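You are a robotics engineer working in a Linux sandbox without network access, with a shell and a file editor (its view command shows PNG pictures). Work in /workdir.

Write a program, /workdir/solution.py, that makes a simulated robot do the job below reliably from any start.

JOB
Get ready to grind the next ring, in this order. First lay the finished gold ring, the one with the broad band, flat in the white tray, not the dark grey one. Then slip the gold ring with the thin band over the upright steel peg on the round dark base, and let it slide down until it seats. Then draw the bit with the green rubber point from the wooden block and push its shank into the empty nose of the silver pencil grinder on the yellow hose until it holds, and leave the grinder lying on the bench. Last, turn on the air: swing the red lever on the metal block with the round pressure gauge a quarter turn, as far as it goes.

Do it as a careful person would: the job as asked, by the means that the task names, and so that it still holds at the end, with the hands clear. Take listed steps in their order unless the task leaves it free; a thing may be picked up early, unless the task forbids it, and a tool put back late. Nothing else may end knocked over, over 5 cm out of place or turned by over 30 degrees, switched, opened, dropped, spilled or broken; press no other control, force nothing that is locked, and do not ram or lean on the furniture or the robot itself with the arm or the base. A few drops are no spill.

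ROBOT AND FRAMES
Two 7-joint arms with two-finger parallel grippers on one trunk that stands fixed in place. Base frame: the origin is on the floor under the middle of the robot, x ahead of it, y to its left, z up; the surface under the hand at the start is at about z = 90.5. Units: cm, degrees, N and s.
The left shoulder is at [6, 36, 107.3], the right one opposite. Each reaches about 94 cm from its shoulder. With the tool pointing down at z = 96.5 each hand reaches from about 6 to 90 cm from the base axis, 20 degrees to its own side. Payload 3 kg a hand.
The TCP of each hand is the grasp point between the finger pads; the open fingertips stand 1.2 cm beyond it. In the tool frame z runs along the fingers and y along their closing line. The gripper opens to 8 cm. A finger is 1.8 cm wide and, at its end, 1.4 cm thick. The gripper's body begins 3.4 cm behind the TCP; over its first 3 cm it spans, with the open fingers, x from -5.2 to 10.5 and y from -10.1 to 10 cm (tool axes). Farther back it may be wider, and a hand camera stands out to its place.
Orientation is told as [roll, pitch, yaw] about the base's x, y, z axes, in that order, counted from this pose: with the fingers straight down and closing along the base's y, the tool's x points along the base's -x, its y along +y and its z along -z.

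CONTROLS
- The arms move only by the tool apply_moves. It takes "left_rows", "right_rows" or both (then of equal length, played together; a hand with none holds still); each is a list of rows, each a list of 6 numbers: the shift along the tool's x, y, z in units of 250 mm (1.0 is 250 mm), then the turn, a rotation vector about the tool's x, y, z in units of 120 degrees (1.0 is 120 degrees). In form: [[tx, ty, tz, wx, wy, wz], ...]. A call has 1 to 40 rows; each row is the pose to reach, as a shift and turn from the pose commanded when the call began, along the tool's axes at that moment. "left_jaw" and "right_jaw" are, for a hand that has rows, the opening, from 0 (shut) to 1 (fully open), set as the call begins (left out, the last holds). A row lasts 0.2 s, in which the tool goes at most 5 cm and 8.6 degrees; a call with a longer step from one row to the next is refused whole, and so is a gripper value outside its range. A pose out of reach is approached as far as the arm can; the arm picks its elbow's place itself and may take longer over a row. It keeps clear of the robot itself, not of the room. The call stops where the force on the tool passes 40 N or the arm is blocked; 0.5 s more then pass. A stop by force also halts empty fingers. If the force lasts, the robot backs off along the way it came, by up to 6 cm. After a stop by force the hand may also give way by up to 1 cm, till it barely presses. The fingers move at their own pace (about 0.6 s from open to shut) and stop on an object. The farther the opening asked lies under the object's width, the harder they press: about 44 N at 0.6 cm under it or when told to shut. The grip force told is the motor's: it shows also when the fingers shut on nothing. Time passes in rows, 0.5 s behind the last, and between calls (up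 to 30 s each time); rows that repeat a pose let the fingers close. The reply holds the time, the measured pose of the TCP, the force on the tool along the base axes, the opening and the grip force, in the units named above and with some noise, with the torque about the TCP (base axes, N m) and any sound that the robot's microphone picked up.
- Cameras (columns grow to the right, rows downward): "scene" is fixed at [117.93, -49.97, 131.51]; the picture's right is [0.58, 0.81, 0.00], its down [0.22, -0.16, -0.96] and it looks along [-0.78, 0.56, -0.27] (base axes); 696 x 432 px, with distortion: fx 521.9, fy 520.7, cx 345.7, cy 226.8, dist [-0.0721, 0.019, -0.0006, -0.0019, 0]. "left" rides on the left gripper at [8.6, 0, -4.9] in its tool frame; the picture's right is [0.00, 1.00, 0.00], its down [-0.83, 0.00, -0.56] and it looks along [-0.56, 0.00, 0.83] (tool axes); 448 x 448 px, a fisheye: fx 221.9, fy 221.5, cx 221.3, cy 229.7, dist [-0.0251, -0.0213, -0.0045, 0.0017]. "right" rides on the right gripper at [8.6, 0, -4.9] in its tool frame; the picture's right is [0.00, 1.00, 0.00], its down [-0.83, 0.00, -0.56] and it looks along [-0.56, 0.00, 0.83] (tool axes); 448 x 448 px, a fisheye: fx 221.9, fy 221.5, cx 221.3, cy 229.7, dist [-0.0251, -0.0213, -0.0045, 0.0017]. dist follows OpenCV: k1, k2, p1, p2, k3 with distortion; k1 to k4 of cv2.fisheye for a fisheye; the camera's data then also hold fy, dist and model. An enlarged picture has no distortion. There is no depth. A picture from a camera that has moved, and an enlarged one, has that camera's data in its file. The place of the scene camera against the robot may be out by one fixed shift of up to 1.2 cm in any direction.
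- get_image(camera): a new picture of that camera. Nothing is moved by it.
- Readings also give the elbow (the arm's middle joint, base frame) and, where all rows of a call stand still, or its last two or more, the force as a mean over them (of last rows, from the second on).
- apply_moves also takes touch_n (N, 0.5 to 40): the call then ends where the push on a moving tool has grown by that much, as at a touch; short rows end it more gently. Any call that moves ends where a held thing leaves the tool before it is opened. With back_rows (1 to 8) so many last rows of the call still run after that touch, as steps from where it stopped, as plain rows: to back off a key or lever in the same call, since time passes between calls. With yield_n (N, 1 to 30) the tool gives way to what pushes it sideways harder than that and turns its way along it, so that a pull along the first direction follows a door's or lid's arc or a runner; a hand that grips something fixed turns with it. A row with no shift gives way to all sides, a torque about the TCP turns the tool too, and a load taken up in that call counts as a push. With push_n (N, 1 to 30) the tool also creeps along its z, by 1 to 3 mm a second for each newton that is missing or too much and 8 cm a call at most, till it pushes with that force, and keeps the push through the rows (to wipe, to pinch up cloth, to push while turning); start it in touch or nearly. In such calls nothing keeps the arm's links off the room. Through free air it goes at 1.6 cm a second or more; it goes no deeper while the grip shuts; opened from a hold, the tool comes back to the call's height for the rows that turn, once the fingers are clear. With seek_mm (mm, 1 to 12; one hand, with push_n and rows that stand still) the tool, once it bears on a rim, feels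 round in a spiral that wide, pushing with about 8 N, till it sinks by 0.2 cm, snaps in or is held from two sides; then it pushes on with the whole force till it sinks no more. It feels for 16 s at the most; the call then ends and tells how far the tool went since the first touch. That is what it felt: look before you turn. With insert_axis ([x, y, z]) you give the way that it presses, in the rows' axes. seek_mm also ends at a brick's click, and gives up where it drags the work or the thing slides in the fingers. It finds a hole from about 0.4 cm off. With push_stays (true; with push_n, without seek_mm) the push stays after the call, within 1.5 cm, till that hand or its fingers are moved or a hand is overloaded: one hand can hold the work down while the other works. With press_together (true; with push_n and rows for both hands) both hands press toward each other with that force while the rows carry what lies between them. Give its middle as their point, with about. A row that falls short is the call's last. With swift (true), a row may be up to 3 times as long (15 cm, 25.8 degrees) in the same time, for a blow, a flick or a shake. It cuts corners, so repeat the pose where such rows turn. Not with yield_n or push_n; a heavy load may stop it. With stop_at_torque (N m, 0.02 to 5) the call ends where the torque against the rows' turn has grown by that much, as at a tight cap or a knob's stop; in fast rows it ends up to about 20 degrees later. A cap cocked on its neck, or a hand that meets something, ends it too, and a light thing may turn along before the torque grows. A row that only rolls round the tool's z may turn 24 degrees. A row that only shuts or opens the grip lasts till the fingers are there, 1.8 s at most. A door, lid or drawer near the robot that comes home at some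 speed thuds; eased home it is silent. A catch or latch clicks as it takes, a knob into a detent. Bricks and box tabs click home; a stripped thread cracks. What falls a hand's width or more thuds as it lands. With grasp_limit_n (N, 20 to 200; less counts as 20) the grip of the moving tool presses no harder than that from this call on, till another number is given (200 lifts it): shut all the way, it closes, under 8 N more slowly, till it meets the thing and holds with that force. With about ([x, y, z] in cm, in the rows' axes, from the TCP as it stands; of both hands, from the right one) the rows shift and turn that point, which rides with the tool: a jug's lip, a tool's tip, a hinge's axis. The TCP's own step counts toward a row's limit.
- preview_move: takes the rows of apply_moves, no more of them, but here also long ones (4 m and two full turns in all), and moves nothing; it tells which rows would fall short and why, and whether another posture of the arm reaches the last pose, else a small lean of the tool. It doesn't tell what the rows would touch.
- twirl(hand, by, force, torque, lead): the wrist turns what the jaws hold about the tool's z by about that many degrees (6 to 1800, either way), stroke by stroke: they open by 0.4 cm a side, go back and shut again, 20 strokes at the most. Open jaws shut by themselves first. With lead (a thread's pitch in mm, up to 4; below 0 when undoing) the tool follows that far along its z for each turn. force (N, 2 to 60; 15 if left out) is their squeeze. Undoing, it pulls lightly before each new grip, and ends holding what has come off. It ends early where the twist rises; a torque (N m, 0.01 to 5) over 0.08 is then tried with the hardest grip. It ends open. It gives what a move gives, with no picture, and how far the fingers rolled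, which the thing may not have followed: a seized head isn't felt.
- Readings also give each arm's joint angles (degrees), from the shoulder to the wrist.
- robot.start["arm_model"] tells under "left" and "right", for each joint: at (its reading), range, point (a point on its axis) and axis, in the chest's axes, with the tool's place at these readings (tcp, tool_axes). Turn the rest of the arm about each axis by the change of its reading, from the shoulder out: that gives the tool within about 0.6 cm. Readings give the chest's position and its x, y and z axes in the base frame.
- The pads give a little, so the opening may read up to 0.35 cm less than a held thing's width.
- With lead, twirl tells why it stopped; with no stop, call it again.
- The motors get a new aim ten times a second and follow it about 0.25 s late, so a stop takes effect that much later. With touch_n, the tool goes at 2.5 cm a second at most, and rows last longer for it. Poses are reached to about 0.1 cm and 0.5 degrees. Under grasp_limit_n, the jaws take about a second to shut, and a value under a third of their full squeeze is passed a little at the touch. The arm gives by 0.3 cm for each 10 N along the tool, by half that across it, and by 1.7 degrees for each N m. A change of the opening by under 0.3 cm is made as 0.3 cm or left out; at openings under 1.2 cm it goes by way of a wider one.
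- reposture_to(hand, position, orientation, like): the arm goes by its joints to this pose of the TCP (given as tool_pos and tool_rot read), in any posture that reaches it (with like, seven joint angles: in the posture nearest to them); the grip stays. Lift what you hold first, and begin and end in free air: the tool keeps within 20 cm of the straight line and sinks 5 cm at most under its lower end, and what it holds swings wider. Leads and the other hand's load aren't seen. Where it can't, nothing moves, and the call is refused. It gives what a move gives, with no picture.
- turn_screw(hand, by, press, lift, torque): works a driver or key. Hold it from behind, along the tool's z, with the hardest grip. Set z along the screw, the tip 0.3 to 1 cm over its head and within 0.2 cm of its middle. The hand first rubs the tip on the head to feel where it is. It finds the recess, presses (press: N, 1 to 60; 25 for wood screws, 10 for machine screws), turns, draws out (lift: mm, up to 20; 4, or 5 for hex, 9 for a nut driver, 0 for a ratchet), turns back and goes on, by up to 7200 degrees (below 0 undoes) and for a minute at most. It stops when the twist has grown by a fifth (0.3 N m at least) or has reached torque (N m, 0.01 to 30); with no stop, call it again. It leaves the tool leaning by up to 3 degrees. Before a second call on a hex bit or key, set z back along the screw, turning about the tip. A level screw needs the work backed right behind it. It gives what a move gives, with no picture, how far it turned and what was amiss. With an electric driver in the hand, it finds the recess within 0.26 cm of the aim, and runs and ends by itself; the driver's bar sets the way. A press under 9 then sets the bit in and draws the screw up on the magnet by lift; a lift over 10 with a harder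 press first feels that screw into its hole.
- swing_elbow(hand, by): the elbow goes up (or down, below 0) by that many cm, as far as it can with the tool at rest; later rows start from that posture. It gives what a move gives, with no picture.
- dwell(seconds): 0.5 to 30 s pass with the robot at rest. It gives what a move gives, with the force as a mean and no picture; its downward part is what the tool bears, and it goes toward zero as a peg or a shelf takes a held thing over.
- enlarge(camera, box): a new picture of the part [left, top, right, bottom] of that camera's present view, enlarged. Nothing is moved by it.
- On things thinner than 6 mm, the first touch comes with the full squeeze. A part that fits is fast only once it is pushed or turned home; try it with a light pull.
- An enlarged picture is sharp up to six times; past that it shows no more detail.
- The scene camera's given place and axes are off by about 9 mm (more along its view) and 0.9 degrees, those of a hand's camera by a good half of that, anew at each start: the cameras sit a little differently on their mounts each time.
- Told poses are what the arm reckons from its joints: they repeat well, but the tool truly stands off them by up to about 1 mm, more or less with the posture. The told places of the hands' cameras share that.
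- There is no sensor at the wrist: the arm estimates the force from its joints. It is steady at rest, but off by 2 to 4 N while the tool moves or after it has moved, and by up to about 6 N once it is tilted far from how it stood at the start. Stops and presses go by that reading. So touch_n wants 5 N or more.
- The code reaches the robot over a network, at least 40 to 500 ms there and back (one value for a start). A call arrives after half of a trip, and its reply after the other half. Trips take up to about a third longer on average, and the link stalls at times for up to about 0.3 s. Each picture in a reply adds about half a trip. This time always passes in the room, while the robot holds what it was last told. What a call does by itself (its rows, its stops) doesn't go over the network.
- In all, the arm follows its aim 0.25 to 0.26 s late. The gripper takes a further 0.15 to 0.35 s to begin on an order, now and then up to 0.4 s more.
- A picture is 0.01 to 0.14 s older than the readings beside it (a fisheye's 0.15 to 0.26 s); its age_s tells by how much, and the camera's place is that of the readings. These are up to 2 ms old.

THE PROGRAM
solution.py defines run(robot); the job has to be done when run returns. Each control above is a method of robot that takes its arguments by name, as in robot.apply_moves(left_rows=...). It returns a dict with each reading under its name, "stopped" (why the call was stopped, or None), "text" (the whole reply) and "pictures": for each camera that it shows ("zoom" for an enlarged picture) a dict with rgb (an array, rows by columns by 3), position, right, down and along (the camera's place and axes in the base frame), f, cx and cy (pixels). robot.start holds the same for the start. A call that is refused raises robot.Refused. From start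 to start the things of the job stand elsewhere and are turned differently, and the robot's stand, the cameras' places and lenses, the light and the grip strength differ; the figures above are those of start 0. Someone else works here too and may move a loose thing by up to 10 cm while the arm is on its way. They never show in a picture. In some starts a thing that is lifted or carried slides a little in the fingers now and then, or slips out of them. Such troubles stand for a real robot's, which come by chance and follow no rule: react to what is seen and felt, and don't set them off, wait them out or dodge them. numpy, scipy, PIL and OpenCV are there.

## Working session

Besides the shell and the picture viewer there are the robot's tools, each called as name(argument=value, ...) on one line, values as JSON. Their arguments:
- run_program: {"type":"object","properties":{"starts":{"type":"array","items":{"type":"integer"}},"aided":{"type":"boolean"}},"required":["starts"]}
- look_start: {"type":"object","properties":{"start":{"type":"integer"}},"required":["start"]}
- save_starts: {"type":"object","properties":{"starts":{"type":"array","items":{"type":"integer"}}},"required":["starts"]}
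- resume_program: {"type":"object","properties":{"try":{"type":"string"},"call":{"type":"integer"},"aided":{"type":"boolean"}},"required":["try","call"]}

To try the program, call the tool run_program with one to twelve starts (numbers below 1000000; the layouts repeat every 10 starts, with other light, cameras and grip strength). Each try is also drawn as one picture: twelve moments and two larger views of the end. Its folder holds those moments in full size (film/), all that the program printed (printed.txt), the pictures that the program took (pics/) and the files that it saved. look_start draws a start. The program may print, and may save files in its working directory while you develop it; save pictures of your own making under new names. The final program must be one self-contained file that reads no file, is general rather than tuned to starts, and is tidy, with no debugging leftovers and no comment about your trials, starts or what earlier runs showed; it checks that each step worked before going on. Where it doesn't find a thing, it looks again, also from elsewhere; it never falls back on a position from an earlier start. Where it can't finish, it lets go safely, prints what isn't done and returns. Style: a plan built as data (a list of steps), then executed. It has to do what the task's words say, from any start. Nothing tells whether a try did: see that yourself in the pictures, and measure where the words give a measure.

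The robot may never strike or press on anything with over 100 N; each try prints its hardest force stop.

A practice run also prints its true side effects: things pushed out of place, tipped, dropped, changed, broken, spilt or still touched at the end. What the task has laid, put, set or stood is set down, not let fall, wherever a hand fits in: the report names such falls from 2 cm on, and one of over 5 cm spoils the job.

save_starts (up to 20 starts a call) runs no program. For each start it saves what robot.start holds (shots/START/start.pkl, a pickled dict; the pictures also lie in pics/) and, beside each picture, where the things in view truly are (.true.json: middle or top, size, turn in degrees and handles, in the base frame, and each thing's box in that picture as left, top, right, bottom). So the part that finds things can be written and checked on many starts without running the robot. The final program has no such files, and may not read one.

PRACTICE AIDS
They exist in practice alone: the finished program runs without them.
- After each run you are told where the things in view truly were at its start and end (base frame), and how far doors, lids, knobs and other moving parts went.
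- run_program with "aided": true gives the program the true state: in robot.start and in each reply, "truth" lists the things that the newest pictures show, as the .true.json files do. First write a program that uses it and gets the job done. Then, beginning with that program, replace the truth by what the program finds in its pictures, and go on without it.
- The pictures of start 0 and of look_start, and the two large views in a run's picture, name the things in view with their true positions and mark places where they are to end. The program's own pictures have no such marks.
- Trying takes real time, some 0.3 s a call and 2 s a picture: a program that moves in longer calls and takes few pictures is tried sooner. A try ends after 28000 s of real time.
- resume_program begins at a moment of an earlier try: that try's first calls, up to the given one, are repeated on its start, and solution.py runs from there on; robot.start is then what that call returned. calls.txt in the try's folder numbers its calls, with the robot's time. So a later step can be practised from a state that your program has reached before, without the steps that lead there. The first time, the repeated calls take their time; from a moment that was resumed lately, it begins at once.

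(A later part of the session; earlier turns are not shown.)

```bash
cd /workdir && cat src/60_job.py src/70_plan.py
```

```text
# ---------------------------------------------------------------- the job

SHOULDER, WRIST, REACH, TWIST = np.array([6.0, 36.0, 107.3]), 21.0, 78.0, 138.0
GRIPPER_BOXES = np.array([[(-5.2, -10, -30), (5.2, 10, -3.4)], [(0, -2.5, -30), (10.5, 2.5, -3.4)]])
RING_OPENING, BIT_OPENING = 3.4, 1.6
GRINDER_GRIP = 6.8  # from the nose, ahead of the throttle collar
CROSSWISE = Rod(np.array([-0.9, 0.0, 0.87]), np.array([1.0, 0.0, 0.0]))  # a bit taken off the bench, in the tool's frame
GIVE = 0.08  # cm for each N with which the two hands press on each other
HOME_SHANK = 1.7  # no more of the shank than this shows when the bit is home
# Where the shank feels for the bore, by distance and heading from the middle of the nose.
PROBES = [(0, 0), *product([0.17], range(0, 360, 60)), (0, 0), *product([0.33], range(0, 360, 36))]


def gap(points, low, high):
    """The least distance of points from a box."""
    return np.linalg.norm(np.maximum(np.maximum(low - points, points - high), 0), axis=1).min(initial=9.0)


class Job:
    """The actions and checks that the plan is made of. An action is skipped where its end is already reached."""

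    def __init__(self, robot):
        readings = dict(robot.start)
        self.left, self.right = Hand(robot, "left", readings), Hand(robot, "right", readings)
        self.laid_at = self.peg = self.lever = self.shut_yaw = None
        self.bit = self.nose = self.nose_at_rest = None
        self.last_depth = 0.0
        self.shank_entered = self.grinder_laid = False

    # -- getting ready, and carrying on after a setback

    def calibrate(self):
        for hand, other in ((self.left, self.right), (self.right, self.left)):
            if hand.mount is None:
                other.park()
                hand.calibrate()
        self.right.park()

    def calibrated(self):
        return self.left.mount is not None and self.right.mount is not None

    def regroup(self):
        for hand in (self.left, self.right):
            hand.overview = []
            if hand.load == "fallen thing" or hand.load and not hand.holds(hand.load):
                hand.put_back()
            hand.rise()

    def leave(self):
        for hand in (self.left, self.right):
            hand.put_back()
            hand.park()

    # -- room for the left hand

    def roomiest(self, point, options, opening):
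        """Of these (axes, cost) options for pinching at a point, the axes that keep best within reach and off the peg
        and the tray, and whether they leave room enough."""
        hand, things = self.left, [np.zeros((0, 3))]
        for post, _ in hand.likely(PEG, NEAR_PART):
            foot = self.peg if self.peg is not None and apart(self.peg, post) < 2.5 else hand.over(post, 0)
            things += [*turned(foot, UP, [(PEG_BASE, 3.55), *[(z, 0.65) for z in np.linspace(2, PEG_HEIGHT, 8)]])]
        for middle, yaw in hand.likely(TRAY, NEAR_PART):
            corners = tray_parts(hand.over(middle, 0), yaw)[0][0][1]
            things += [*np.linspace(corners, np.roll(corners, 1, 0), 20)]
        things, fingers = np.concatenate(things), np.array([0.9, opening / 2 + 1.4, 1.1])

        def merit(option):
            axes, cost = option
            place = pinching(point, axes)
            near = (things - place) @ axes
            reach = REACH - apart(place - axes[:, 2] * WRIST, SHOULDER)
            twist = TWIST - abs(heading(-axes[:, 0]) - heading(point - SHOULDER))
            over_bench = place[2] + axes[2] @ GRIPPER_BOXES[1, 1] - hand.bench
            room = min(reach, twist, over_bench, *[gap(near, *box) for box in GRIPPER_BOXES])
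            return 20 * min(room, 0.7) + min(room, 3) + 8 * min(gap(near, fingers * [-1, -1, -4], fingers), 1) - cost

        best = max(options, key=merit)
        return best[0], merit(best) > 19

    def upright(self, point, stub=None):
        """Axes with the fingers straight down that suit a ring at this point, so that no pad meets its stub."""
        options = [(facing(yaw), abs(yaw) / 200 + (0 if stub is None else max(abs(wrap(yaw - stub, 180)) - 20, 0) / 10))
                   for yaw in range(-90, 91, 10)]
        return self.roomiest(point, options, RING_OPENING)[0]

    def move_clear(self, grips):
        """Takes a fallen thing by the first grip for which the fingers get down, lays it on a bare spot, and returns
        that spot. A grip is a point, the headings allowed for the hand, its opening, and its heading at the spot."""
        hand = self.left
        spots = hand.likely(CLEARING, OPEN_PART)
        require(spots, "the bench has no bare spot")
        for point, yaws, opening, yaw_there in grips:
            options = [(facing(yaw, lean), abs(yaw) / 100 + abs(lean) / 10)
                       for yaw, lean in product(wrap(yaws), (0, 20, 30, -20, -40))]
            axes, _ = self.roomiest(point, options, opening)
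            if hand.pinch(point, axes, opening):
                hand.take("fallen thing")
                axes = spin(UP, yaw_there - heading(-axes[:, 0])) @ axes
                require(hand.set_down(pinching(spots[0][0], axes), axes), "it has slipped out again")
                return spots[0][0]
        raise Setback("the fingers don't get down beside what has fallen")

    # -- the rings

    def ring_near(self, place, radius, band):
        """The ring with this band that lies about there, on the bench or on the peg's base, and the picture of it."""
        view, place, _ = self.left.spot(RING, place, radius, radius - 1.2)
        if place is None:
            return None
        raised = view.on_level(view.project(place), place[2] + PEG_BASE)
        ring = measure_ring(view, [self.left.over(place, 0.1), self.left.over(raised, PEG_BASE)])
        return (ring, view) if ring and same_band(ring, band) else None

    def pick_ring(self, band):
        hand = self.left
        if hand.holds("ring"):
            return

        def posts_near(place):
            return [post for post, _ in hand.likely(PEG, NEAR_PART) if apart(post, place) < 6.8]

        def confirm(place, _=None):
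            yaw = sum(np.clip(heading(post - place), -90, 90) for post in posts_near(place))
            hand.travel(hand.over(place, CLEAR), facing(yaw), opening=RING_OPENING)
            return self.ring_near(place, 2.8, band)

        ring, view = hand.find("ring", [RING], [NEAR_PART], confirm, count=4)
        if posts_near(ring.middle):
            self.find_peg()
            level = PEG_BASE if ring.middle[2] > hand.bench + 1.2 else 0
            seen = confirm(self.move_clear([(hand.over(ring.middle, level), np.arange(-135, 136, 15), 2.9, 0)]))
            require(seen, "the ring has rolled away")
            ring, view = seen
        hand.go(hand.over(ring.middle, CLEAR), self.upright(hand.over(ring.middle, 0), stub_heading(view, ring)))
        require(not hand.feel(hand.over(ring.middle, 4.0), stride=0.5), "something is in the hand's way")
        seen = self.ring_near(ring.middle, 2.2, band)
        require(seen, "the ring is no longer there")
        hand.settle(hand.over(seen[0].middle, 3.2))
        hand.touch_down(hand.over(seen[0].middle, 1.2))
        require(hand.place[2] < hand.bench + 2.0, "the fingers don't get down beside the ring")
        hand.take("ring")
        hand.go(hand.place + UP * 2.5, stride=1.0)
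        if not same_band(self.held_ring(), band):
            hand.put_back()
            raise Setback("that was the other ring")

    def held_ring(self):
        """The ring in the fingers. Where it doesn't stand out from what is behind it, the hand turns and looks again."""
        hand = self.left
        for turn in (0, 45, -45):
            if turn:
                hand.travel(hand.over(hand.place, CLEAR), facing(heading(hand.place - SHOULDER) + turn))
            require(hand.holds("ring"), "the ring has slipped out")
            foot, fingers = hand.from_tool([0, 0, 1.35]), finger_parts(hand.place, hand.axes, hand.width)
            ring = measure_ring(hand.look(foot, 2.0), [foot], -hand.axes[:, 2], fingers, rise=0.3, tilt=0.1)
            if ring and angle_between(ring.axis, -hand.axes[:, 2]) < 20:
                return ring
        hand.put_back()
        raise Setback("the ring sits badly in the fingers")

    def pose_for_ring(self, ring, middle):
        """The pose that holds the ring level, with its middle there."""
        level = turn_onto(ring.axis, UP) if angle_between(ring.axis, UP) > 4 else np.eye(3)
        return middle + level @ (self.left.place - ring.middle), level @ self.left.axes

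    def tray_near(self, place):
        view, place, yaw = self.left.spot(TRAY, place, 11.0, 3.0)
        return None if place is None else measure_tray(view, self.left.over(place, 0), yaw)

    def lay_in_tray(self):
        hand = self.left

        def confirm(place, _):
            hand.travel(hand.over(place, CLEAR), self.upright(hand.over(place, 0.3)))
            return self.tray_near(place)

        middle = hand.over(hand.find("white tray", [TRAY], [NEAR_PART], confirm).place, 0.3 + BROAD_BAND / 2)
        require(hand.set_down(*self.pose_for_ring(self.held_ring(), middle)), "the ring slipped out over the tray")
        self.laid_at = middle

    def ring_lies_in_tray(self):
        if self.laid_at is None or self.left.load:
            return False
        self.left.travel(self.left.over(self.laid_at, CLEAR))
        tray, seen = self.tray_near(self.laid_at), self.ring_near(self.laid_at, 3.0, BROAD_BAND)
        return bool(tray and seen and (np.abs((seen[0].middle - tray.place) @ spin(UP, tray.yaw)) < [5.4, 3.4, 1.2]).all())

    def peg_near(self, place):
        hand = self.left
        view, place, _ = hand.spot(PEG, hand.over(place, 3.0), 6.0, 2.0)
        return None if place is None else measure_peg(view, hand.over(place, 0), finger_parts(hand.place, hand.axes, 0.0))

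    def find_peg(self):
        def confirm(place, _):
            self.left.travel(self.left.over(place, CLEAR), facing())
            return self.peg_near(place)

        self.peg = self.left.find("peg", [PEG], [NEAR_PART], confirm)

    def slip_over_peg(self):
        hand = self.left
        self.find_peg()
        for _ in range(3):
            ring = self.held_ring()
            place, axes = self.pose_for_ring(ring, self.peg + UP * (PEG_HEIGHT + 1.6))
            far = apart(place, hand.place) > 1.0 or angle_between(axes[:, 2], hand.axes[:, 2]) > 3
            hand.settle(place, axes, stride=1.5)
            if not far:
                break
            self.peg = self.peg_near(self.peg)
            require(self.peg is not None, "the peg is no longer there")
        hand.feel(place - UP * 4.4, touch=6.0, stride=0.3)
        require(hand.place[2] < place[2] - 2.6, "the ring caught on the top of the peg")
        hand.release()
        hand.rise()

    def ring_sits_on_peg(self):
        hand = self.left
        if hand.load:
            return False
        self.find_peg()
        seat = self.peg + UP * 4.6
        post = [(turned(self.peg, UP, [(5.8, 0.76), (PEG_HEIGHT, 0.61)]), None)]
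        ring = measure_ring(hand.look(seat, 2.2), [seat], hidden=post, shift=0.06, rise=0.4, tilt=0.06)
        return bool(ring and apart(ring.middle, seat) < 0.3 and ring.middle[2] < seat[2] + 0.7)

    # -- the bit and the grinder

    def find_air_block(self):
        """The grinder's hose starts at the block, so the lever on it tells where the grinder can be held up."""
        if self.lever is None:
            self.left.park()
            self.find_lever()

    def bit_near(self, place, _=None):
        """The bit that stands or lies about there, from looks from two sides."""
        hand, outward = self.left, heading(place - SHOULDER)
        for _ in range(2):
            views = []
            for side in (-35, 35):
                hand.travel(hand.over(place, 12.5) - 3 * along(outward), facing(outward + side, 15), opening=2.5)
                views.append(hand.look(place, 4.2))
            place, aim = green_spot(views), place
            if place is None or np.linalg.norm(place - aim) > 8:
                return None
            if place[2] > hand.bench + 3.2:
                return measure_bit(views, place, [-UP], BIT_STANDING, shift=0.2, tilt=(0.05, 0.05))
            if np.linalg.norm(place - aim) < 1.5:
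                break
        return measure_bit(views, place, map(along, range(0, 360, 15)), BIT_LENGTH, shift=0.35, tilt=(0.12, 0.025))

    def take_bit(self):
        hand = self.left
        if hand.holds("bit"):
            return
        self.put_grinder_back()
        self.right.park()
        bit = hand.find("green bit", [BIT, FALLEN_BIT], [FAR_PART, NEAR_PART], self.bit_near, count=1)
        if bit.axis[2] < -0.8:
            self.draw_bit(bit)
        else:
            self.pick_bit_up(bit)
        hand.go(hand.over(hand.place, CLEAR + 2), stride=2.0)
        require(hand.holds("bit"), "the bit has slipped out")

    def draw_bit(self, bit):
        hand = self.left
        hand.go(bit.tip + UP * 2.8, facing(heading(bit.tip - SHOULDER), 22), stride=2.5)
        head = bit.tip + bit.axis * 0.95
        bit = measure_bit([hand.look(head, 2.5)], head, [bit.axis], BIT_STANDING, shift=0.12, tilt=(0.02, 0.02))
        require(bit, "the bit is no longer there")
        grip = bit.tip + bit.axis * 0.75
        hand.settle(grip + UP * 2.5)
        require(not hand.feel(grip), "something is in the fingers' way")
        hand.take("bit")
        self.bit = Rod(hand.to_tool(bit.tip) * [1, 0, 1], unit(bit.axis @ hand.axes * [1, 0, 1]))
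        hand.go(hand.place - hand.axes @ self.bit.axis * 3.0, stride=0.5)

    def straddle_head(self, bit):
        """Brings the fingers down beside a lying bit's head, shank across them; returns whether there is room to."""
        head = self.left.over(bit.tip + bit.axis * 0.9, 0)
        axes, roomy = self.roomiest(head, [(facing(heading(-bit.axis)), 0)], BIT_OPENING)
        flat = abs(bit.axis[2]) < 0.08 and bit.tip[2] < head[2] + 0.55
        return roomy and flat and self.left.pinch(head, axes, BIT_OPENING)

    def pick_bit_up(self, bit):
        """Takes a fallen bit by its head. If it lies badly, it is first moved clear, by its sides or its ends."""
        hand, yaws = self.left, heading(bit.axis) + np.array([0, 180])

        def under(length, aside=0.0):
            point = bit.tip + bit.axis * length + across(bit.axis)[0] * aside
            return at_height(point, max(point[2] - 0.4, hand.bench))

        if not self.straddle_head(bit):
            grips = [(under(length), yaws, BIT_OPENING, 90) for length in (1.0, 3.4, 2.2)]
            grips += [(under(BIT_LENGTH / 2, aside), yaws + 90, BIT_LENGTH + 0.8, 0) for aside in (0, 0.55, -0.55)]
            moved = self.bit_near(self.move_clear(grips))
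            require(moved and self.straddle_head(moved), "the bit has rolled away")
        hand.take("bit")
        self.bit = CROSSWISE

    def find_grinder(self):
        hand = self.right

        def confirm(tip, yaw):
            hand.travel(hand.over(tip - along(yaw) * 4.8, 16.0), facing(yaw, -15), opening=3.4)
            middle = tip - along(yaw) * 7.0
            view = hand.look(middle, 11.0)
            for tip, yaw in search(GRINDER, [view], hand.over(tip, 0), 3.0):
                return measure_grinder(view, hand.over(tip, 1.0), yaw)

        return hand.find("grinder", [GRINDER], [Area(self.lever.place + [-4, 24, 0], (20, 14))], confirm)

    def take_grinder(self):
        hand = self.right
        if hand.holds("grinder"):
            return
        self.left.park()
        nose = self.find_grinder()
        grip = nose.tip - nose.axis * GRINDER_GRIP
        hand.go(hand.over(grip, 5.0), facing(heading(nose.axis)), stride=3.0)
        hand.touch_down(hand.over(grip, 1.2))
        require(hand.place[2] < hand.bench + 1.9, "the fingers don't get down beside the grinder")
        hand.go(hand.place + UP * 0.1)
        hand.take("grinder")
        self.nose = Rod(hand.to_tool(nose.tip) * [1, 0, 1], unit(nose.axis @ hand.axes * [1, 0, 1]))
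        self.nose_at_rest = self.nose_at_rest or self.nose_now()
        hand.go(hand.place + UP * 6, stride=1.5)
        require(hand.holds("grinder"), "the grinder has slipped out")

    def put_grinder_back(self):
        """Lays a held grinder where it first lay; returns whether it was held till it lay."""
        if not self.right.holds("grinder"):
            return False
        self.left.park()
        rest, level = self.nose_at_rest, facing(heading(self.nose_at_rest.axis))
        axes = turn_onto(level @ self.nose.axis, rest.axis) @ level
        return self.right.set_down(rest.tip - axes @ self.nose.tip, axes)

    def nose_now(self):
        return Rod(self.right.from_tool(self.nose.tip), self.right.axes @ self.nose.axis)

    def sight_nose(self, wide=False):
        """Takes the nose's place in the right hand anew, from a look with the left camera, and returns that view."""
        right, nose = self.right, self.nose_now()
        view = self.left.look(nose.tip - nose.axis * 0.5, 4.0 if wide else 2.6)
        slips = product((0, -0.6, 0.6, -1.2, 1.2, -1.8), (0, -5, 5, -10, 10)) if wide else [(0, 0)]
        turns = [(slide, spin(right.axes[:, 1], pitch)) for slide, pitch in slips]
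        nose = measure_nose(view, [Rod(right.place + turn @ (nose.tip + nose.axis * slide - right.place), turn @ nose.axis)
                                   for slide, turn in turns])
        if nose is None:
            self.put_grinder_back()
            raise Setback("the grinder's nose isn't where the hand held it")
        self.nose = Rod(right.to_tool(nose.tip), nose.axis @ right.axes)
        return view

    def sight_bit(self):
        hand = self.left
        require(hand.holds("bit"), "the bit has slipped out")
        if self.bit is CROSSWISE:
            return True
        view = hand.look(hand.from_tool(self.bit.tip + self.bit.axis * 2.2), 3.0)
        bit = measure_held_bit(view.seen_from(hand.place, hand.axes), self.bit)
        self.bit = bit or self.bit
        return bit is not None

    def before_nose(self, distance, axes=None):
        """The left hand's pose that has the shank's end this far before the nose, in line with it."""
        nose = self.nose_now()
        if axes is None:
            axes = frame_of(-nose.axis, [0.0, 0.57, -0.82]) @ frame_of(self.bit.axis, SIDEWAYS).T
        return nose.tip + nose.axis * distance - axes @ (self.bit.tip + self.bit.axis * BIT_LENGTH), axes

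    def line_up(self):
        """A bit held along the fingers meets the nose from the left; one held across them meets it from ahead."""
        left, right = self.left, self.right
        if self.bit is CROSSWISE:
            right.go(right.over(self.lever.place + [-11, 26, 0], 16.0), facing(0, 0, 58), stride=1.5, turn=5.0)
        else:
            right.go(right.over(self.lever.place + [-8, 24, 0], 12.5), facing(90, 35), stride=1.5, turn=5.0)
        place, axes = self.before_nose(3.5)
        left.go(place - axes[:, 2] * 6, axes, stride=3.0)
        left.go(place, stride=2.0)
        self.sight_nose(wide=True)
        if np.linalg.norm(self.nose.tip) < GRINDER_GRIP - 1.5:
            self.put_grinder_back()
            raise Setback("the grinder has slid back in the fingers")
        self.sight_bit()
        _, axes = self.before_nose(1.2)
        for distance in (1.2, 1.6, 2.2, 0.9):
            left.settle(*self.before_nose(distance, axes), stride=1.5)
            self.sight_nose()
            if self.sight_bit() and np.linalg.norm(self.before_nose(distance, axes)[0] - left.place) < 0.4:
                break
        return axes

    def find_bore(self, axes):
        """Touches the nose lightly, here and there, till the shank goes deeper than it did on the nose's face."""
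        hand, axis = self.left, self.nose_now().axis
        for radius, yaw in PROBES:
            hand.settle(self.before_nose(0.5, axes)[0] + radius * along(yaw)[:2] @ across(axis), axes, stride=0.5)
            hand.feel(hand.place - axis * 1.7, touch=6.0, stride=0.12)
            depth = (self.before_nose(0.0, hand.axes)[0] - hand.place) @ axis
            require(depth < 0.75 and hand.holds("bit"), "the shank didn't meet the nose")
            face, self.last_depth = self.last_depth, depth
            if depth > face + 0.14:
                return
            hand.go(hand.place + axis, stride=0.6)
        raise Setback("the shank doesn't find the bore")

    def push_bit_home(self):
        hand, axes = self.left, self.line_up()
        axis = self.nose_now().axis
        try:
            self.find_bore(axes)
            idle, self.shank_entered = hand.reading("wrist_force"), True
            reply = hand.play(hand.rows([hand.place - axis * 2.6], stride=0.1), touch_n=20)
            require("snap" in (reply.get("heard") or ""), "the bit didn't snap in")
            hand.move(hand.place + axis * GIVE * max((hand.reading("wrist_force") - idle) @ axis, 0), stride=0.5)
            hand.release()
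        finally:
            hand.move(hand.place + axis * 3.0, stride=1.0)

    def bit_is_home(self):
        if self.left.load or not self.shank_entered:
            return False
        if self.right.holds("grinder"):
            self.shank_entered = bare_shank(self.sight_nose(wide=True), self.nose_now()) < HOME_SHANK
        else:
            self.left.park()
            self.shank_entered = self.lying_grinder_has_bit()
        return self.shank_entered

    def lay_grinder_down(self):
        self.take_grinder()
        require(self.put_grinder_back(), "the grinder slipped out")
        self.grinder_laid = True

    def grinder_is_laid(self):
        return self.grinder_laid and self.lying_grinder_has_bit()

    def lying_grinder_has_bit(self):
        nose = self.find_grinder()
        head = nose.tip + nose.axis * 2.1
        return self.right.look(head, 3.0).tint("green", Plan(head, 0.5, 0.05, head[2]).points).mean() > 0.2

    # -- the air

    def lever_near(self, middle):
        view, middle, yaw = self.right.spot(LEVER, middle, 5.0, 2.0)
        return None if middle is None else measure_lever(view, middle, yaw)

    def find_lever(self):
        hand = self.right

        def confirm(middle, _):
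            hand.travel(middle + [-6.0, 6.0, 12.0], facing(-20))
            return self.lever_near(middle)

        self.lever = hand.find("red lever", [LEVER], [RIGHT_PART], confirm)
        if self.shut_yaw is None:
            self.shut_yaw = self.lever.yaw

    def swing_lever(self):
        """Pushes the lever round, near its end, with a corner of the shut fingers."""
        hand = self.right
        self.find_lever()
        about = spin(UP, self.shut_yaw + 90)
        axes = about @ spin([0, 1, 0], -4) @ spin([1, 0, 0], 12) @ facing(-90)

        def pushing(angle, clearance=0.0):
            corner = self.lever.place + 4.2 * along(self.shut_yaw + angle) - (0.5 + clearance) * along(self.shut_yaw + angle + 90)
            return corner - about @ [1.4, 0.9, 0.75] - axes[:, 2] * 1.25

        done = max(wrap(self.lever.yaw - self.shut_yaw), 0)
        hand.go(pushing(done, 0.8) + about @ [-1, 0, 9], axes, opening=0.0)
        hand.go(pushing(done, 0.8) + UP * 2.5, stride=2.0)
        try:
            require(not hand.feel(pushing(done, 0.8), stride=0.5), "something is in the fingers' way")
            arc = [pushing(angle) for angle in np.linspace(done, max(done, 80), 9)]
            if not hand.play(hand.rows(arc, stride=0.5), touch_n=20)["stopped"]:
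                hand.feel(pushing(90, -0.6), touch=10.0, stride=0.1)
                hand.move(pushing(90, 0.6), stride=1.0)
        finally:
            hand.move(hand.place + about @ [-1, 0, 9])

    def air_is_on(self):
        self.find_lever()
        return wrap(self.lever.yaw - self.shut_yaw) > 87.5


# ---------------------------------------------------------------- the plan

Step = namedtuple("Step", "aim actions check")
PLAN = [
    Step("learn how the cameras sit on the hands", [(Job.calibrate,)], Job.calibrated),
    Step("lay the broad ring flat in the white tray",
         [(Job.pick_ring, BROAD_BAND), (Job.lay_in_tray,)], Job.ring_lies_in_tray),
    Step("slip the thin ring over the peg", [(Job.pick_ring, THIN_BAND), (Job.slip_over_peg,)], Job.ring_sits_on_peg),
    Step("push the green bit into the grinder's nose",
         [(Job.find_air_block,), (Job.take_bit,), (Job.take_grinder,), (Job.push_bit_home,)], Job.bit_is_home),
    Step("leave the grinder lying on the bench", [(Job.lay_grinder_down,)], Job.grinder_is_laid),
    Step("turn on the air", [(Job.swing_lever,)], Job.air_is_on),
]
TRIES = 10


def carry_out(job, step, mishaps):
    """Tries a step till its check holds; returns whether it does."""
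    for attempt in range(TRIES):
        try:
            if attempt:
                job.regroup()
                if step.check(job):
                    return True
            for action, *arguments in step.actions:
                action(job, *arguments)
            require(step.check(job), "the check failed")
            return True
        except mishaps as why:
            print(f"Setback while trying to {step.aim}: {why}")
    return False


def run(robot):
    job, mishaps, left_to_do = Job(robot), (Setback, robot.Refused), list(PLAN)
    while left_to_do and carry_out(job, left_to_do[0], mishaps):
        left_to_do.pop(0)
    for _ in range(3):
        try:
            job.regroup()
            job.leave()
            break
        except mishaps as why:
            print(f"Setback while clearing the hands: {why}")
    print("Not done: " + "; ".join(step.aim for step in left_to_do) if left_to_do else "All done.")
```

```bash
cd /workdir && cat src/00_head.py src/10_view.py src/20_calib.py src/30_fit.py
```

```text
"""Gets the bench ready for grinding: lays the broad ring in the white tray, slips the thin ring over the peg, pushes
the green bit into the pencil grinder and turns on the air. Units are cm, degrees and N, in the robot's base frame."""

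import copy
from collections import namedtuple
from itertools import product

import cv2
import numpy as np
from scipy.optimize import least_squares
from scipy.spatial.transform import Rotation

BENCH_Z = 90.5


class Setback(Exception):
    """Something didn't work out this time."""


def require(condition, otherwise):
    if not condition:
        raise Setback(otherwise)


# ---------------------------------------------------------------- geometry

SIDEWAYS, UP = np.array([0.0, 1.0, 0.0]), np.array([0.0, 0.0, 1.0])
FINGERS_DOWN = np.diag([-1.0, 1.0, -1.0])


def unit(v):
    v = np.asarray(v, float)
    return v / np.linalg.norm(v, axis=-1, keepdims=True)


def spin(axis, degrees):
    return Rotation.from_rotvec(unit(axis) * degrees, degrees=True).as_matrix()


def facing(yaw=0.0, lean=0.0, roll=0.0):
    """Tool axes with the fingers leaning `lean` degrees towards the heading `yaw`."""
    return Rotation.from_euler("xyz", [roll, -lean, yaw], degrees=True).as_matrix() @ FINGERS_DOWN


def heading(v):
    return float(np.degrees(np.arctan2(v[1], v[0])))


def along(yaw):
    return np.array([np.cos(np.radians(yaw)), np.sin(np.radians(yaw)), 0.0])


def wrap(degrees, period=360.0):
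    return (degrees + period / 2) % period - period / 2


def angle_between(a, b):
    return float(np.degrees(np.arccos(np.clip(unit(a) @ unit(b), -1, 1))))


def across(axis):
    """Two unit vectors square to `axis` and to each other."""
    a = unit(np.cross(axis, UP if abs(axis[2]) < 0.9 else [1.0, 0.0, 0.0]))
    return a, np.cross(axis, a)


def frame_of(first, second):
    """Axes whose x lies along `first` and whose y lies as near to `second` as it can."""
    third = unit(np.cross(first, second))
    return np.stack([unit(first), np.cross(third, unit(first)), third], 1)


def turn_onto(start, goal):
    """The least turn that brings one direction onto another."""
    return Rotation.align_vectors([goal], [start])[0].as_matrix()


def at_height(point, z):
    return np.array([point[0], point[1], z], float)


def apart(a, b):
    """Distance on the bench's plan."""
    return float(np.hypot(a[0] - b[0], a[1] - b[1]))


# ---------------------------------------------------------------- pictures

class View:
    """A picture with its camera; `mount` corrects the camera's told place and axes, `cast` is the bench's tone in it."""

    def __init__(self, picture, mount=None, cast=0.0):
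        self.picture, self.cast, self._slopes = picture, cast, {}
        self.rgb = picture["rgb"]
        self.focal = np.array([picture["f"], picture.get("fy", picture["f"])], float)
        self.middle = np.array([picture["cx"], picture["cy"]], float)
        self.fisheye = picture["dist"] if picture.get("model") == "fisheye" else None
        told = np.array([picture[k] for k in ("right", "down", "along")], float)
        mount = np.zeros(6) if mount is None else mount
        self.eye = np.array(picture["position"], float) + mount[:3] @ told
        self.axes = Rotation.from_rotvec(mount[3:], degrees=True).as_matrix() @ told

    def seen_from(self, place, axes):
        """The same view in the frame of a tool at this pose."""
        view = copy.copy(self)
        view.eye, view.axes = (self.eye - place) @ axes, self.axes @ axes
        return view

    def _stretch(self, angle):
        return np.polyval([*self.fisheye[::-1], 1.0], angle * angle)

    def project(self, points):
        local = (np.asarray(points, float) - self.eye) @ self.axes.T
        if self.fisheye is None:
            return local[..., :2] / np.maximum(local[..., 2:], 1e-6) * self.focal + self.middle
        side = np.maximum(np.hypot(local[..., 0], local[..., 1]), 1e-9)
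        angle = np.minimum(np.arctan2(side, local[..., 2]), 1.4)
        return local[..., :2] * (angle * self._stretch(angle) / side)[..., None] * self.focal + self.middle

    def rays(self, pixels):
        flat = (np.asarray(pixels, float) - self.middle) / self.focal
        if self.fisheye is None:
            return unit(np.concatenate([flat, np.ones_like(flat[..., :1])], -1) @ self.axes)
        bent = np.maximum(np.linalg.norm(flat, axis=-1, keepdims=True), 1e-9)
        angle = bent
        for _ in range(10):
            angle = bent / self._stretch(angle)
        return np.concatenate([flat * np.sin(angle) / bent, np.cos(angle)], -1) @ self.axes

    def on_level(self, pixels, z):
        """Where the rays through these pixels meet the level plane at height z."""
        rays = self.rays(pixels)
        return self.eye + rays * (z - self.eye[2]) / np.minimum(rays[..., 2:], -1e-3)

    def shows(self, pixels, margin=2):
        """Whether pixels lie in the picture; in a whole fisheye, also clear of the hand's own parts."""
        u, v = pixels[..., 0], pixels[..., 1]
        rows, columns = self.rgb.shape[:2]
        inside = (u >= margin) & (u < columns - margin) & (v >= margin) & (v < rows - margin)
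        if self.fisheye is not None:
            radius = np.linalg.norm((pixels - self.middle) / self.focal, axis=-1)
            inside &= (radius < 0.97) & (v < self.middle[1] + 0.2 * self.focal[1])
        return inside

    def slopes(self, colour, scale):
        """Slopes of a colour's tint and of the brightness, along rows, then columns; a clean step gives its height."""
        if (colour, scale) not in self._slopes:
            smooth = blur(np.dstack([tint(colour, tones(self.rgb) - self.cast), tones(self.rgb)[..., 2]]), scale)
            down, right = np.gradient(smooth, axis=(0, 1))
            self._slopes[colour, scale] = np.dstack([right, down]) * np.float32(2.5 * np.hypot(scale, 1))
        return self._slopes[colour, scale]

    def sample(self, points):
        """Colours at an array of points in the room, and which of them the picture shows."""
        pixels = self.project(points).astype(np.float32)
        colours = cv2.remap(self.rgb, pixels[..., 0], pixels[..., 1], cv2.INTER_CUBIC, borderMode=cv2.BORDER_REPLICATE)
        return colours, self.shows(pixels)

    def tint(self, colour, points):
        return tint(colour, tones(self.sample(points)[0]) - self.cast)


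class Plan:
    """A level grid at height z, on which pictures are laid out as if seen from straight above."""

    def __init__(self, middle, half, cell, z):
        self.cell, self.z = cell, z
        half = np.broadcast_to(half, 2)
        self.corner = np.array(middle[:2], float) - half
        self.shape = tuple(int(round(2 * h / cell)) + 1 for h in half)
        rows, columns = np.indices(self.shape)
        self.points = self.point(np.stack([columns, rows], -1))

    def point(self, pixels):
        xy = self.corner + np.asarray(pixels, float)[..., ::-1] * self.cell
        return np.concatenate([xy, np.full_like(xy[..., :1], self.z)], -1)

    def pixel(self, points):
        return ((np.asarray(points, float)[..., :2] - self.corner) / self.cell)[..., ::-1]

    def draw(self, view):
        return view.sample(self.points)


def blur(image, sigma):
    return cv2.GaussianBlur(np.asarray(image, np.float32), (0, 0), sigma)


def disc(radius):
    size = 2 * int(round(radius)) + 1
    return cv2.getStructuringElement(cv2.MORPH_ELLIPSE, (size, size))


def shrunk(mask, radius):
    return cv2.erode(mask.astype(np.uint8), disc(radius), borderValue=0) > 0


def grown(mask, radius):
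    return cv2.dilate(mask.astype(np.uint8), disc(radius)) > 0


def ramp(values, low, high):
    return np.clip((values - low) / (high - low), 0, 1)


def tones(rgb):
    """Red over green, green over blue, and brightness, all as logarithms."""
    logs = np.log(np.asarray(rgb, np.float32) + 6)
    return np.stack([logs[..., 0] - logs[..., 1], logs[..., 1] - logs[..., 2], logs.mean(-1)], -1)


def tint(name, tone):
    """How well each pixel fits a named colour, up to 1, from its tones less those of the bench."""
    red, yellow, light = np.moveaxis(np.float32(tone), -1, 0)
    if name == "gold":
        return ramp(red, 0.02, 0.17) * ramp(red, 0.6, 0.4) * ramp(yellow, 0.75, 0.5) * ramp(yellow, -0.06, 0.06)
    if name == "green":
        return ramp(red, -0.08, -0.5) * ramp(yellow, 0.0, 0.2)
    if name == "red":
        return ramp(red, 0.15, 0.8) * ramp(yellow, 0.4, 0.2)
    if name == "yellow":
        return ramp(yellow, 0.3, 0.9) * ramp(np.abs(red), 0.4, 0.25)
    if name == "white":
        return ramp(red - yellow, 0.0, 0.05) * ramp(np.hypot(red, yellow), 0.2, 0.14) * ramp(light, -0.8, -0.45)
    if name == "warm":
        return ramp(red, 0.0, 0.15)
    if name == "brown":
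        return ramp(red, 0.22, 0.4)
    if name == "cold":
        return ramp(red, -0.15, -0.5)
    if name == "grey":
        return ramp(np.hypot(red, yellow), 0.3, 0.15)
    if name == "edge":
        return ramp(np.hypot(*np.gradient(light)), 0.02, 0.1)
    return ramp(light, -0.3, -1.3) * ramp(np.hypot(red, yellow), 0.7, 0.4)


# ---------------------------------------------------------------- where a hand's camera really sits

def texture(plan, view):
    colours, shown = plan.draw(view)
    grey = tones(colours)[..., 2]
    return np.clip(blur(grey, 1.0) - blur(grey, 6.0), -0.12, 0.12), shown


def matched_marks(plan, views, reach):
    """Marks on the bench that several views share: rows of (mark, view, pixel column, pixel row)."""
    half = 14
    layers = [texture(plan, view) for view in views]
    usable = [shrunk(shown, half + reach + 2) for _, shown in layers]
    rows, mark = [], 0
    for first, (layer, _) in enumerate(layers):
        corners = cv2.goodFeaturesToTrack(layer, 120, 0.003, 14, mask=usable[first].astype(np.uint8), blockSize=11)
        for u, v in ([] if corners is None else corners[:, 0].astype(int)):
            patch = layer[v - half:v + half + 1, u - half:u + half + 1]
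            seen = [(first, np.array([u, v], float))]
            for other, (image, _) in enumerate(layers):
                wide = half + reach
                window = image[max(v - wide, 0):v + wide + 1, max(u - wide, 0):u + wide + 1]
                if other == first or not usable[other][v, u] or window.shape != (2 * wide + 1,) * 2:
                    continue
                score = cv2.matchTemplate(window, patch, cv2.TM_CCOEFF_NORMED)
                j, i = np.unravel_index(score.argmax(), score.shape)
                if score[j, i] > 0.8 and 0 < i < 2 * reach and 0 < j < 2 * reach:
                    offset = [i + peak_offset(score[j, i - 1:i + 2]), j + peak_offset(score[j - 1:j + 2, i])]
                    seen.append((other, np.array([u, v]) + offset - reach))
            if len(seen) > 2:
                rows += [(mark, k, *views[k].project(plan.point(pixel))) for k, pixel in seen]
                mark += 1
    return np.array(rows).reshape(-1, 4)


def peak_offset(three):
    bend = three[0] - 2 * three[1] + three[2]
    return 0.5 * (three[0] - three[2]) / bend if bend < 0 else 0.0


def fit_mount(pictures, middle):
    """The camera's shift and turn on its mount, and the bench's height, that make all pictures agree."""
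    guess = np.r_[np.zeros(6), BENCH_Z]
    prior, spread = guess.copy(), np.array([0.7, 0.7, 1.2, 0.6, 0.6, 0.6, 0.3])
    for reach in (24, 10, 5):
        plan = Plan(middle, 22.0, 0.1, guess[6])
        rows = matched_marks(plan, [View(p, guess[:6]) for p in pictures], reach)
        require(len(rows) >= 60, "the bench shows too few marks")
        marks, owners = rows[:, 0].astype(int), rows[:, 1].astype(int)
        counts = np.bincount(marks)

        def misses(x):
            spots = np.zeros((len(rows), 2))
            for k, picture in enumerate(pictures):
                spots[owners == k] = View(picture, x[:6]).on_level(rows[owners == k, 2:], x[6])[:, :2]
            means = np.stack([np.bincount(marks, spots[:, i]) / counts for i in (0, 1)], -1)
            return np.r_[(spots - means[marks]).ravel() / 0.03, (x - prior) / spread]

        for scale in (10.0, 3.0, 1.0):
            guess = least_squares(misses, guess, loss="cauchy", f_scale=scale).x
    require(np.median(np.abs(misses(guess))) < 3, "the pictures of the bench don't agree")
    return guess[:6], float(guess[6])


def bench_tone(views, middle):
    plan = Plan(middle, 8.0, 0.5, BENCH_Z)
    return np.median(np.concatenate([tones(colours[shown]) for colours, shown in map(plan.draw, views)]), 0)


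# ---------------------------------------------------------------- fitting a shape's outline to pictures
# A shape is a function from its parameters to a list of parts (sections, colour). The sections are an array of
# cross-sections, each a ring of points; what lies between two neighbours is convex. The colour is one of tint's
# names, "steel" for a part known by its edges alone, or None for a part that only hides those before it in the list.

def hulls(pixels):
    """For each two neighbouring sections, the indices of their outline's corners among all the part's points."""
    count = pixels.shape[1]
    return [cv2.convexHull(pixels[k:k + 2].reshape(-1, 2).astype(np.float32), returnPoints=False)[:, 0] + k * count
            for k in range(len(pixels) - 1)]


def silhouette(view, sections):
    pixels = np.clip(view.project(sections), -2000, 2000)
    mask = np.zeros(view.rgb.shape[:2], np.uint8)
    for hull in hulls(pixels):
        cv2.fillConvexPoly(mask, np.round(pixels.reshape(-1, 2)[hull] * 16).astype(np.int32), 1, shift=4)
    return mask > 0


def lookup(image, pixels):
    pixels = np.atleast_3d(pixels.T).T.astype(np.float32)
    return cv2.remap(image, pixels[..., 0], pixels[..., 1], cv2.INTER_LINEAR)


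class Outline:
    """Evenly spaced points on the visible outline of one part in one view."""

    def __init__(self, view, parts, number, spacing=5.0):
        self.view, self.number, self.colour = view, number, parts[number][1]
        pixels = view.project(parts[number][0])
        flat, corners = pixels.reshape(-1, 2), hulls(pixels)
        first, last = np.concatenate(corners), np.concatenate([np.roll(hull, -1) for hull in corners])
        lengths = np.clip(np.linalg.norm(flat[last] - flat[first], axis=1), 1e-6, 600)
        ends = np.cumsum(lengths)
        marks = np.arange(0, ends[-1], spacing)
        side = np.searchsorted(ends, marks, "right")
        first, last, share = first[side], last[side], 1 - ((ends[side] - marks) / lengths[side])[:, None]
        points = flat[first] * (1 - share) + flat[last] * share
        normals = unit((flat[last] - flat[first])[:, ::-1] * [1, -1] + 1e-9)
        own = silhouette(view, parts[number][0]).astype(np.float32)
        free = (lookup(own, points + 1.8 * normals)[0] < 0.5) & view.shows(points, 4)
        for sections, _ in parts[number + 1:]:
            free &= lookup(grown(silhouette(view, sections), 3).astype(np.float32), points)[0] < 0.5
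        self.first, self.last, self.share, self.normals = first[free], last[free], share[free], normals[free]

    def pixels(self, parts):
        points = parts[self.number][0].reshape(-1, 3)
        return self.view.project(points[self.first] * (1 - self.share) + points[self.last] * self.share)

    def steps(self, pixels, scale):
        """How much the part's colour, and the brightness, change across the outline at these pixels."""
        slopes = lookup(self.view.slopes(self.colour, scale), pixels)
        rise = slopes[..., :2] * self.normals[:, :1] + slopes[..., 2:] * self.normals[:, 1:]
        return -rise[..., 0], np.abs(rise[..., 1])

    def strength(self, pixels, scale):
        colour, light = self.steps(pixels, scale)
        if self.colour == "steel":
            return np.log1p(np.minimum(light, 0.8) / 0.1)
        return 1.6 * np.log1p(np.maximum(colour, 0) / 0.3) + 0.4 * np.log1p(np.minimum(light, 0.8) / 0.1)


def fit_outline(shape, start, spread, views, coarsest=12.0):
    """The parameters, near `start` by about `spread`, whose outline lies best on the pictures' edges, and the share
    of the outline that has an edge under it. The search narrows from `coarsest` pixels to a fraction of one."""
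    start, spread = np.array(start, float), np.array(spread, float)
    best, chance = start, np.random.default_rng(0)
    for width in np.geomspace(coarsest, 0.6, 7):
        parts = shape(best)
        outlines = [Outline(view, parts, k) for view in views for k, (_, colour) in enumerate(parts) if colour]
        outlines = [outline for outline in outlines if len(outline.normals)]
        if sum(len(outline.normals) for outline in outlines) < 12:
            return best, 0.0
        nudged = [shape(best + nudge) for nudge in np.diag(spread * 0.01)]
        pixels = [outline.pixels(parts) for outline in outlines]
        motion = [np.stack([o.pixels(n) - p for n in nudged]) * 100 for o, p in zip(outlines, pixels)]
        outward = np.concatenate([(m * o.normals).sum(-1) for m, o in zip(motion, outlines)], 1)
        stiffness = outward @ outward.T / outward.shape[1] / width ** 2 + np.eye(len(start))
        tries = chance.multivariate_normal(np.zeros(len(start)), np.linalg.inv(stiffness), 1200) * 0.8
        scale = max(0.8, round(0.35 * width))
        score = sum(o.strength(p + np.tensordot(tries, m, 1), scale).sum(1) for o, p, m in zip(outlines, pixels, motion))
        score = 150 * score / outward.shape[1] - 0.5 * ((tries + (best - start) / spread) ** 2).sum(1)
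        weights = np.exp(score - score.max())
        best = best + spread * (weights @ tries) / weights.sum()
    backed = []
    for outline in outlines:
        near = outline.pixels(shape(best)) + np.arange(-2, 3)[:, None, None] * outline.normals
        colour, light = outline.steps(near, 1)
        backed.append((light > 0.08 if outline.colour == "steel" else colour > 0.2).any(0))
    return best, float(np.concatenate(backed).mean())
```

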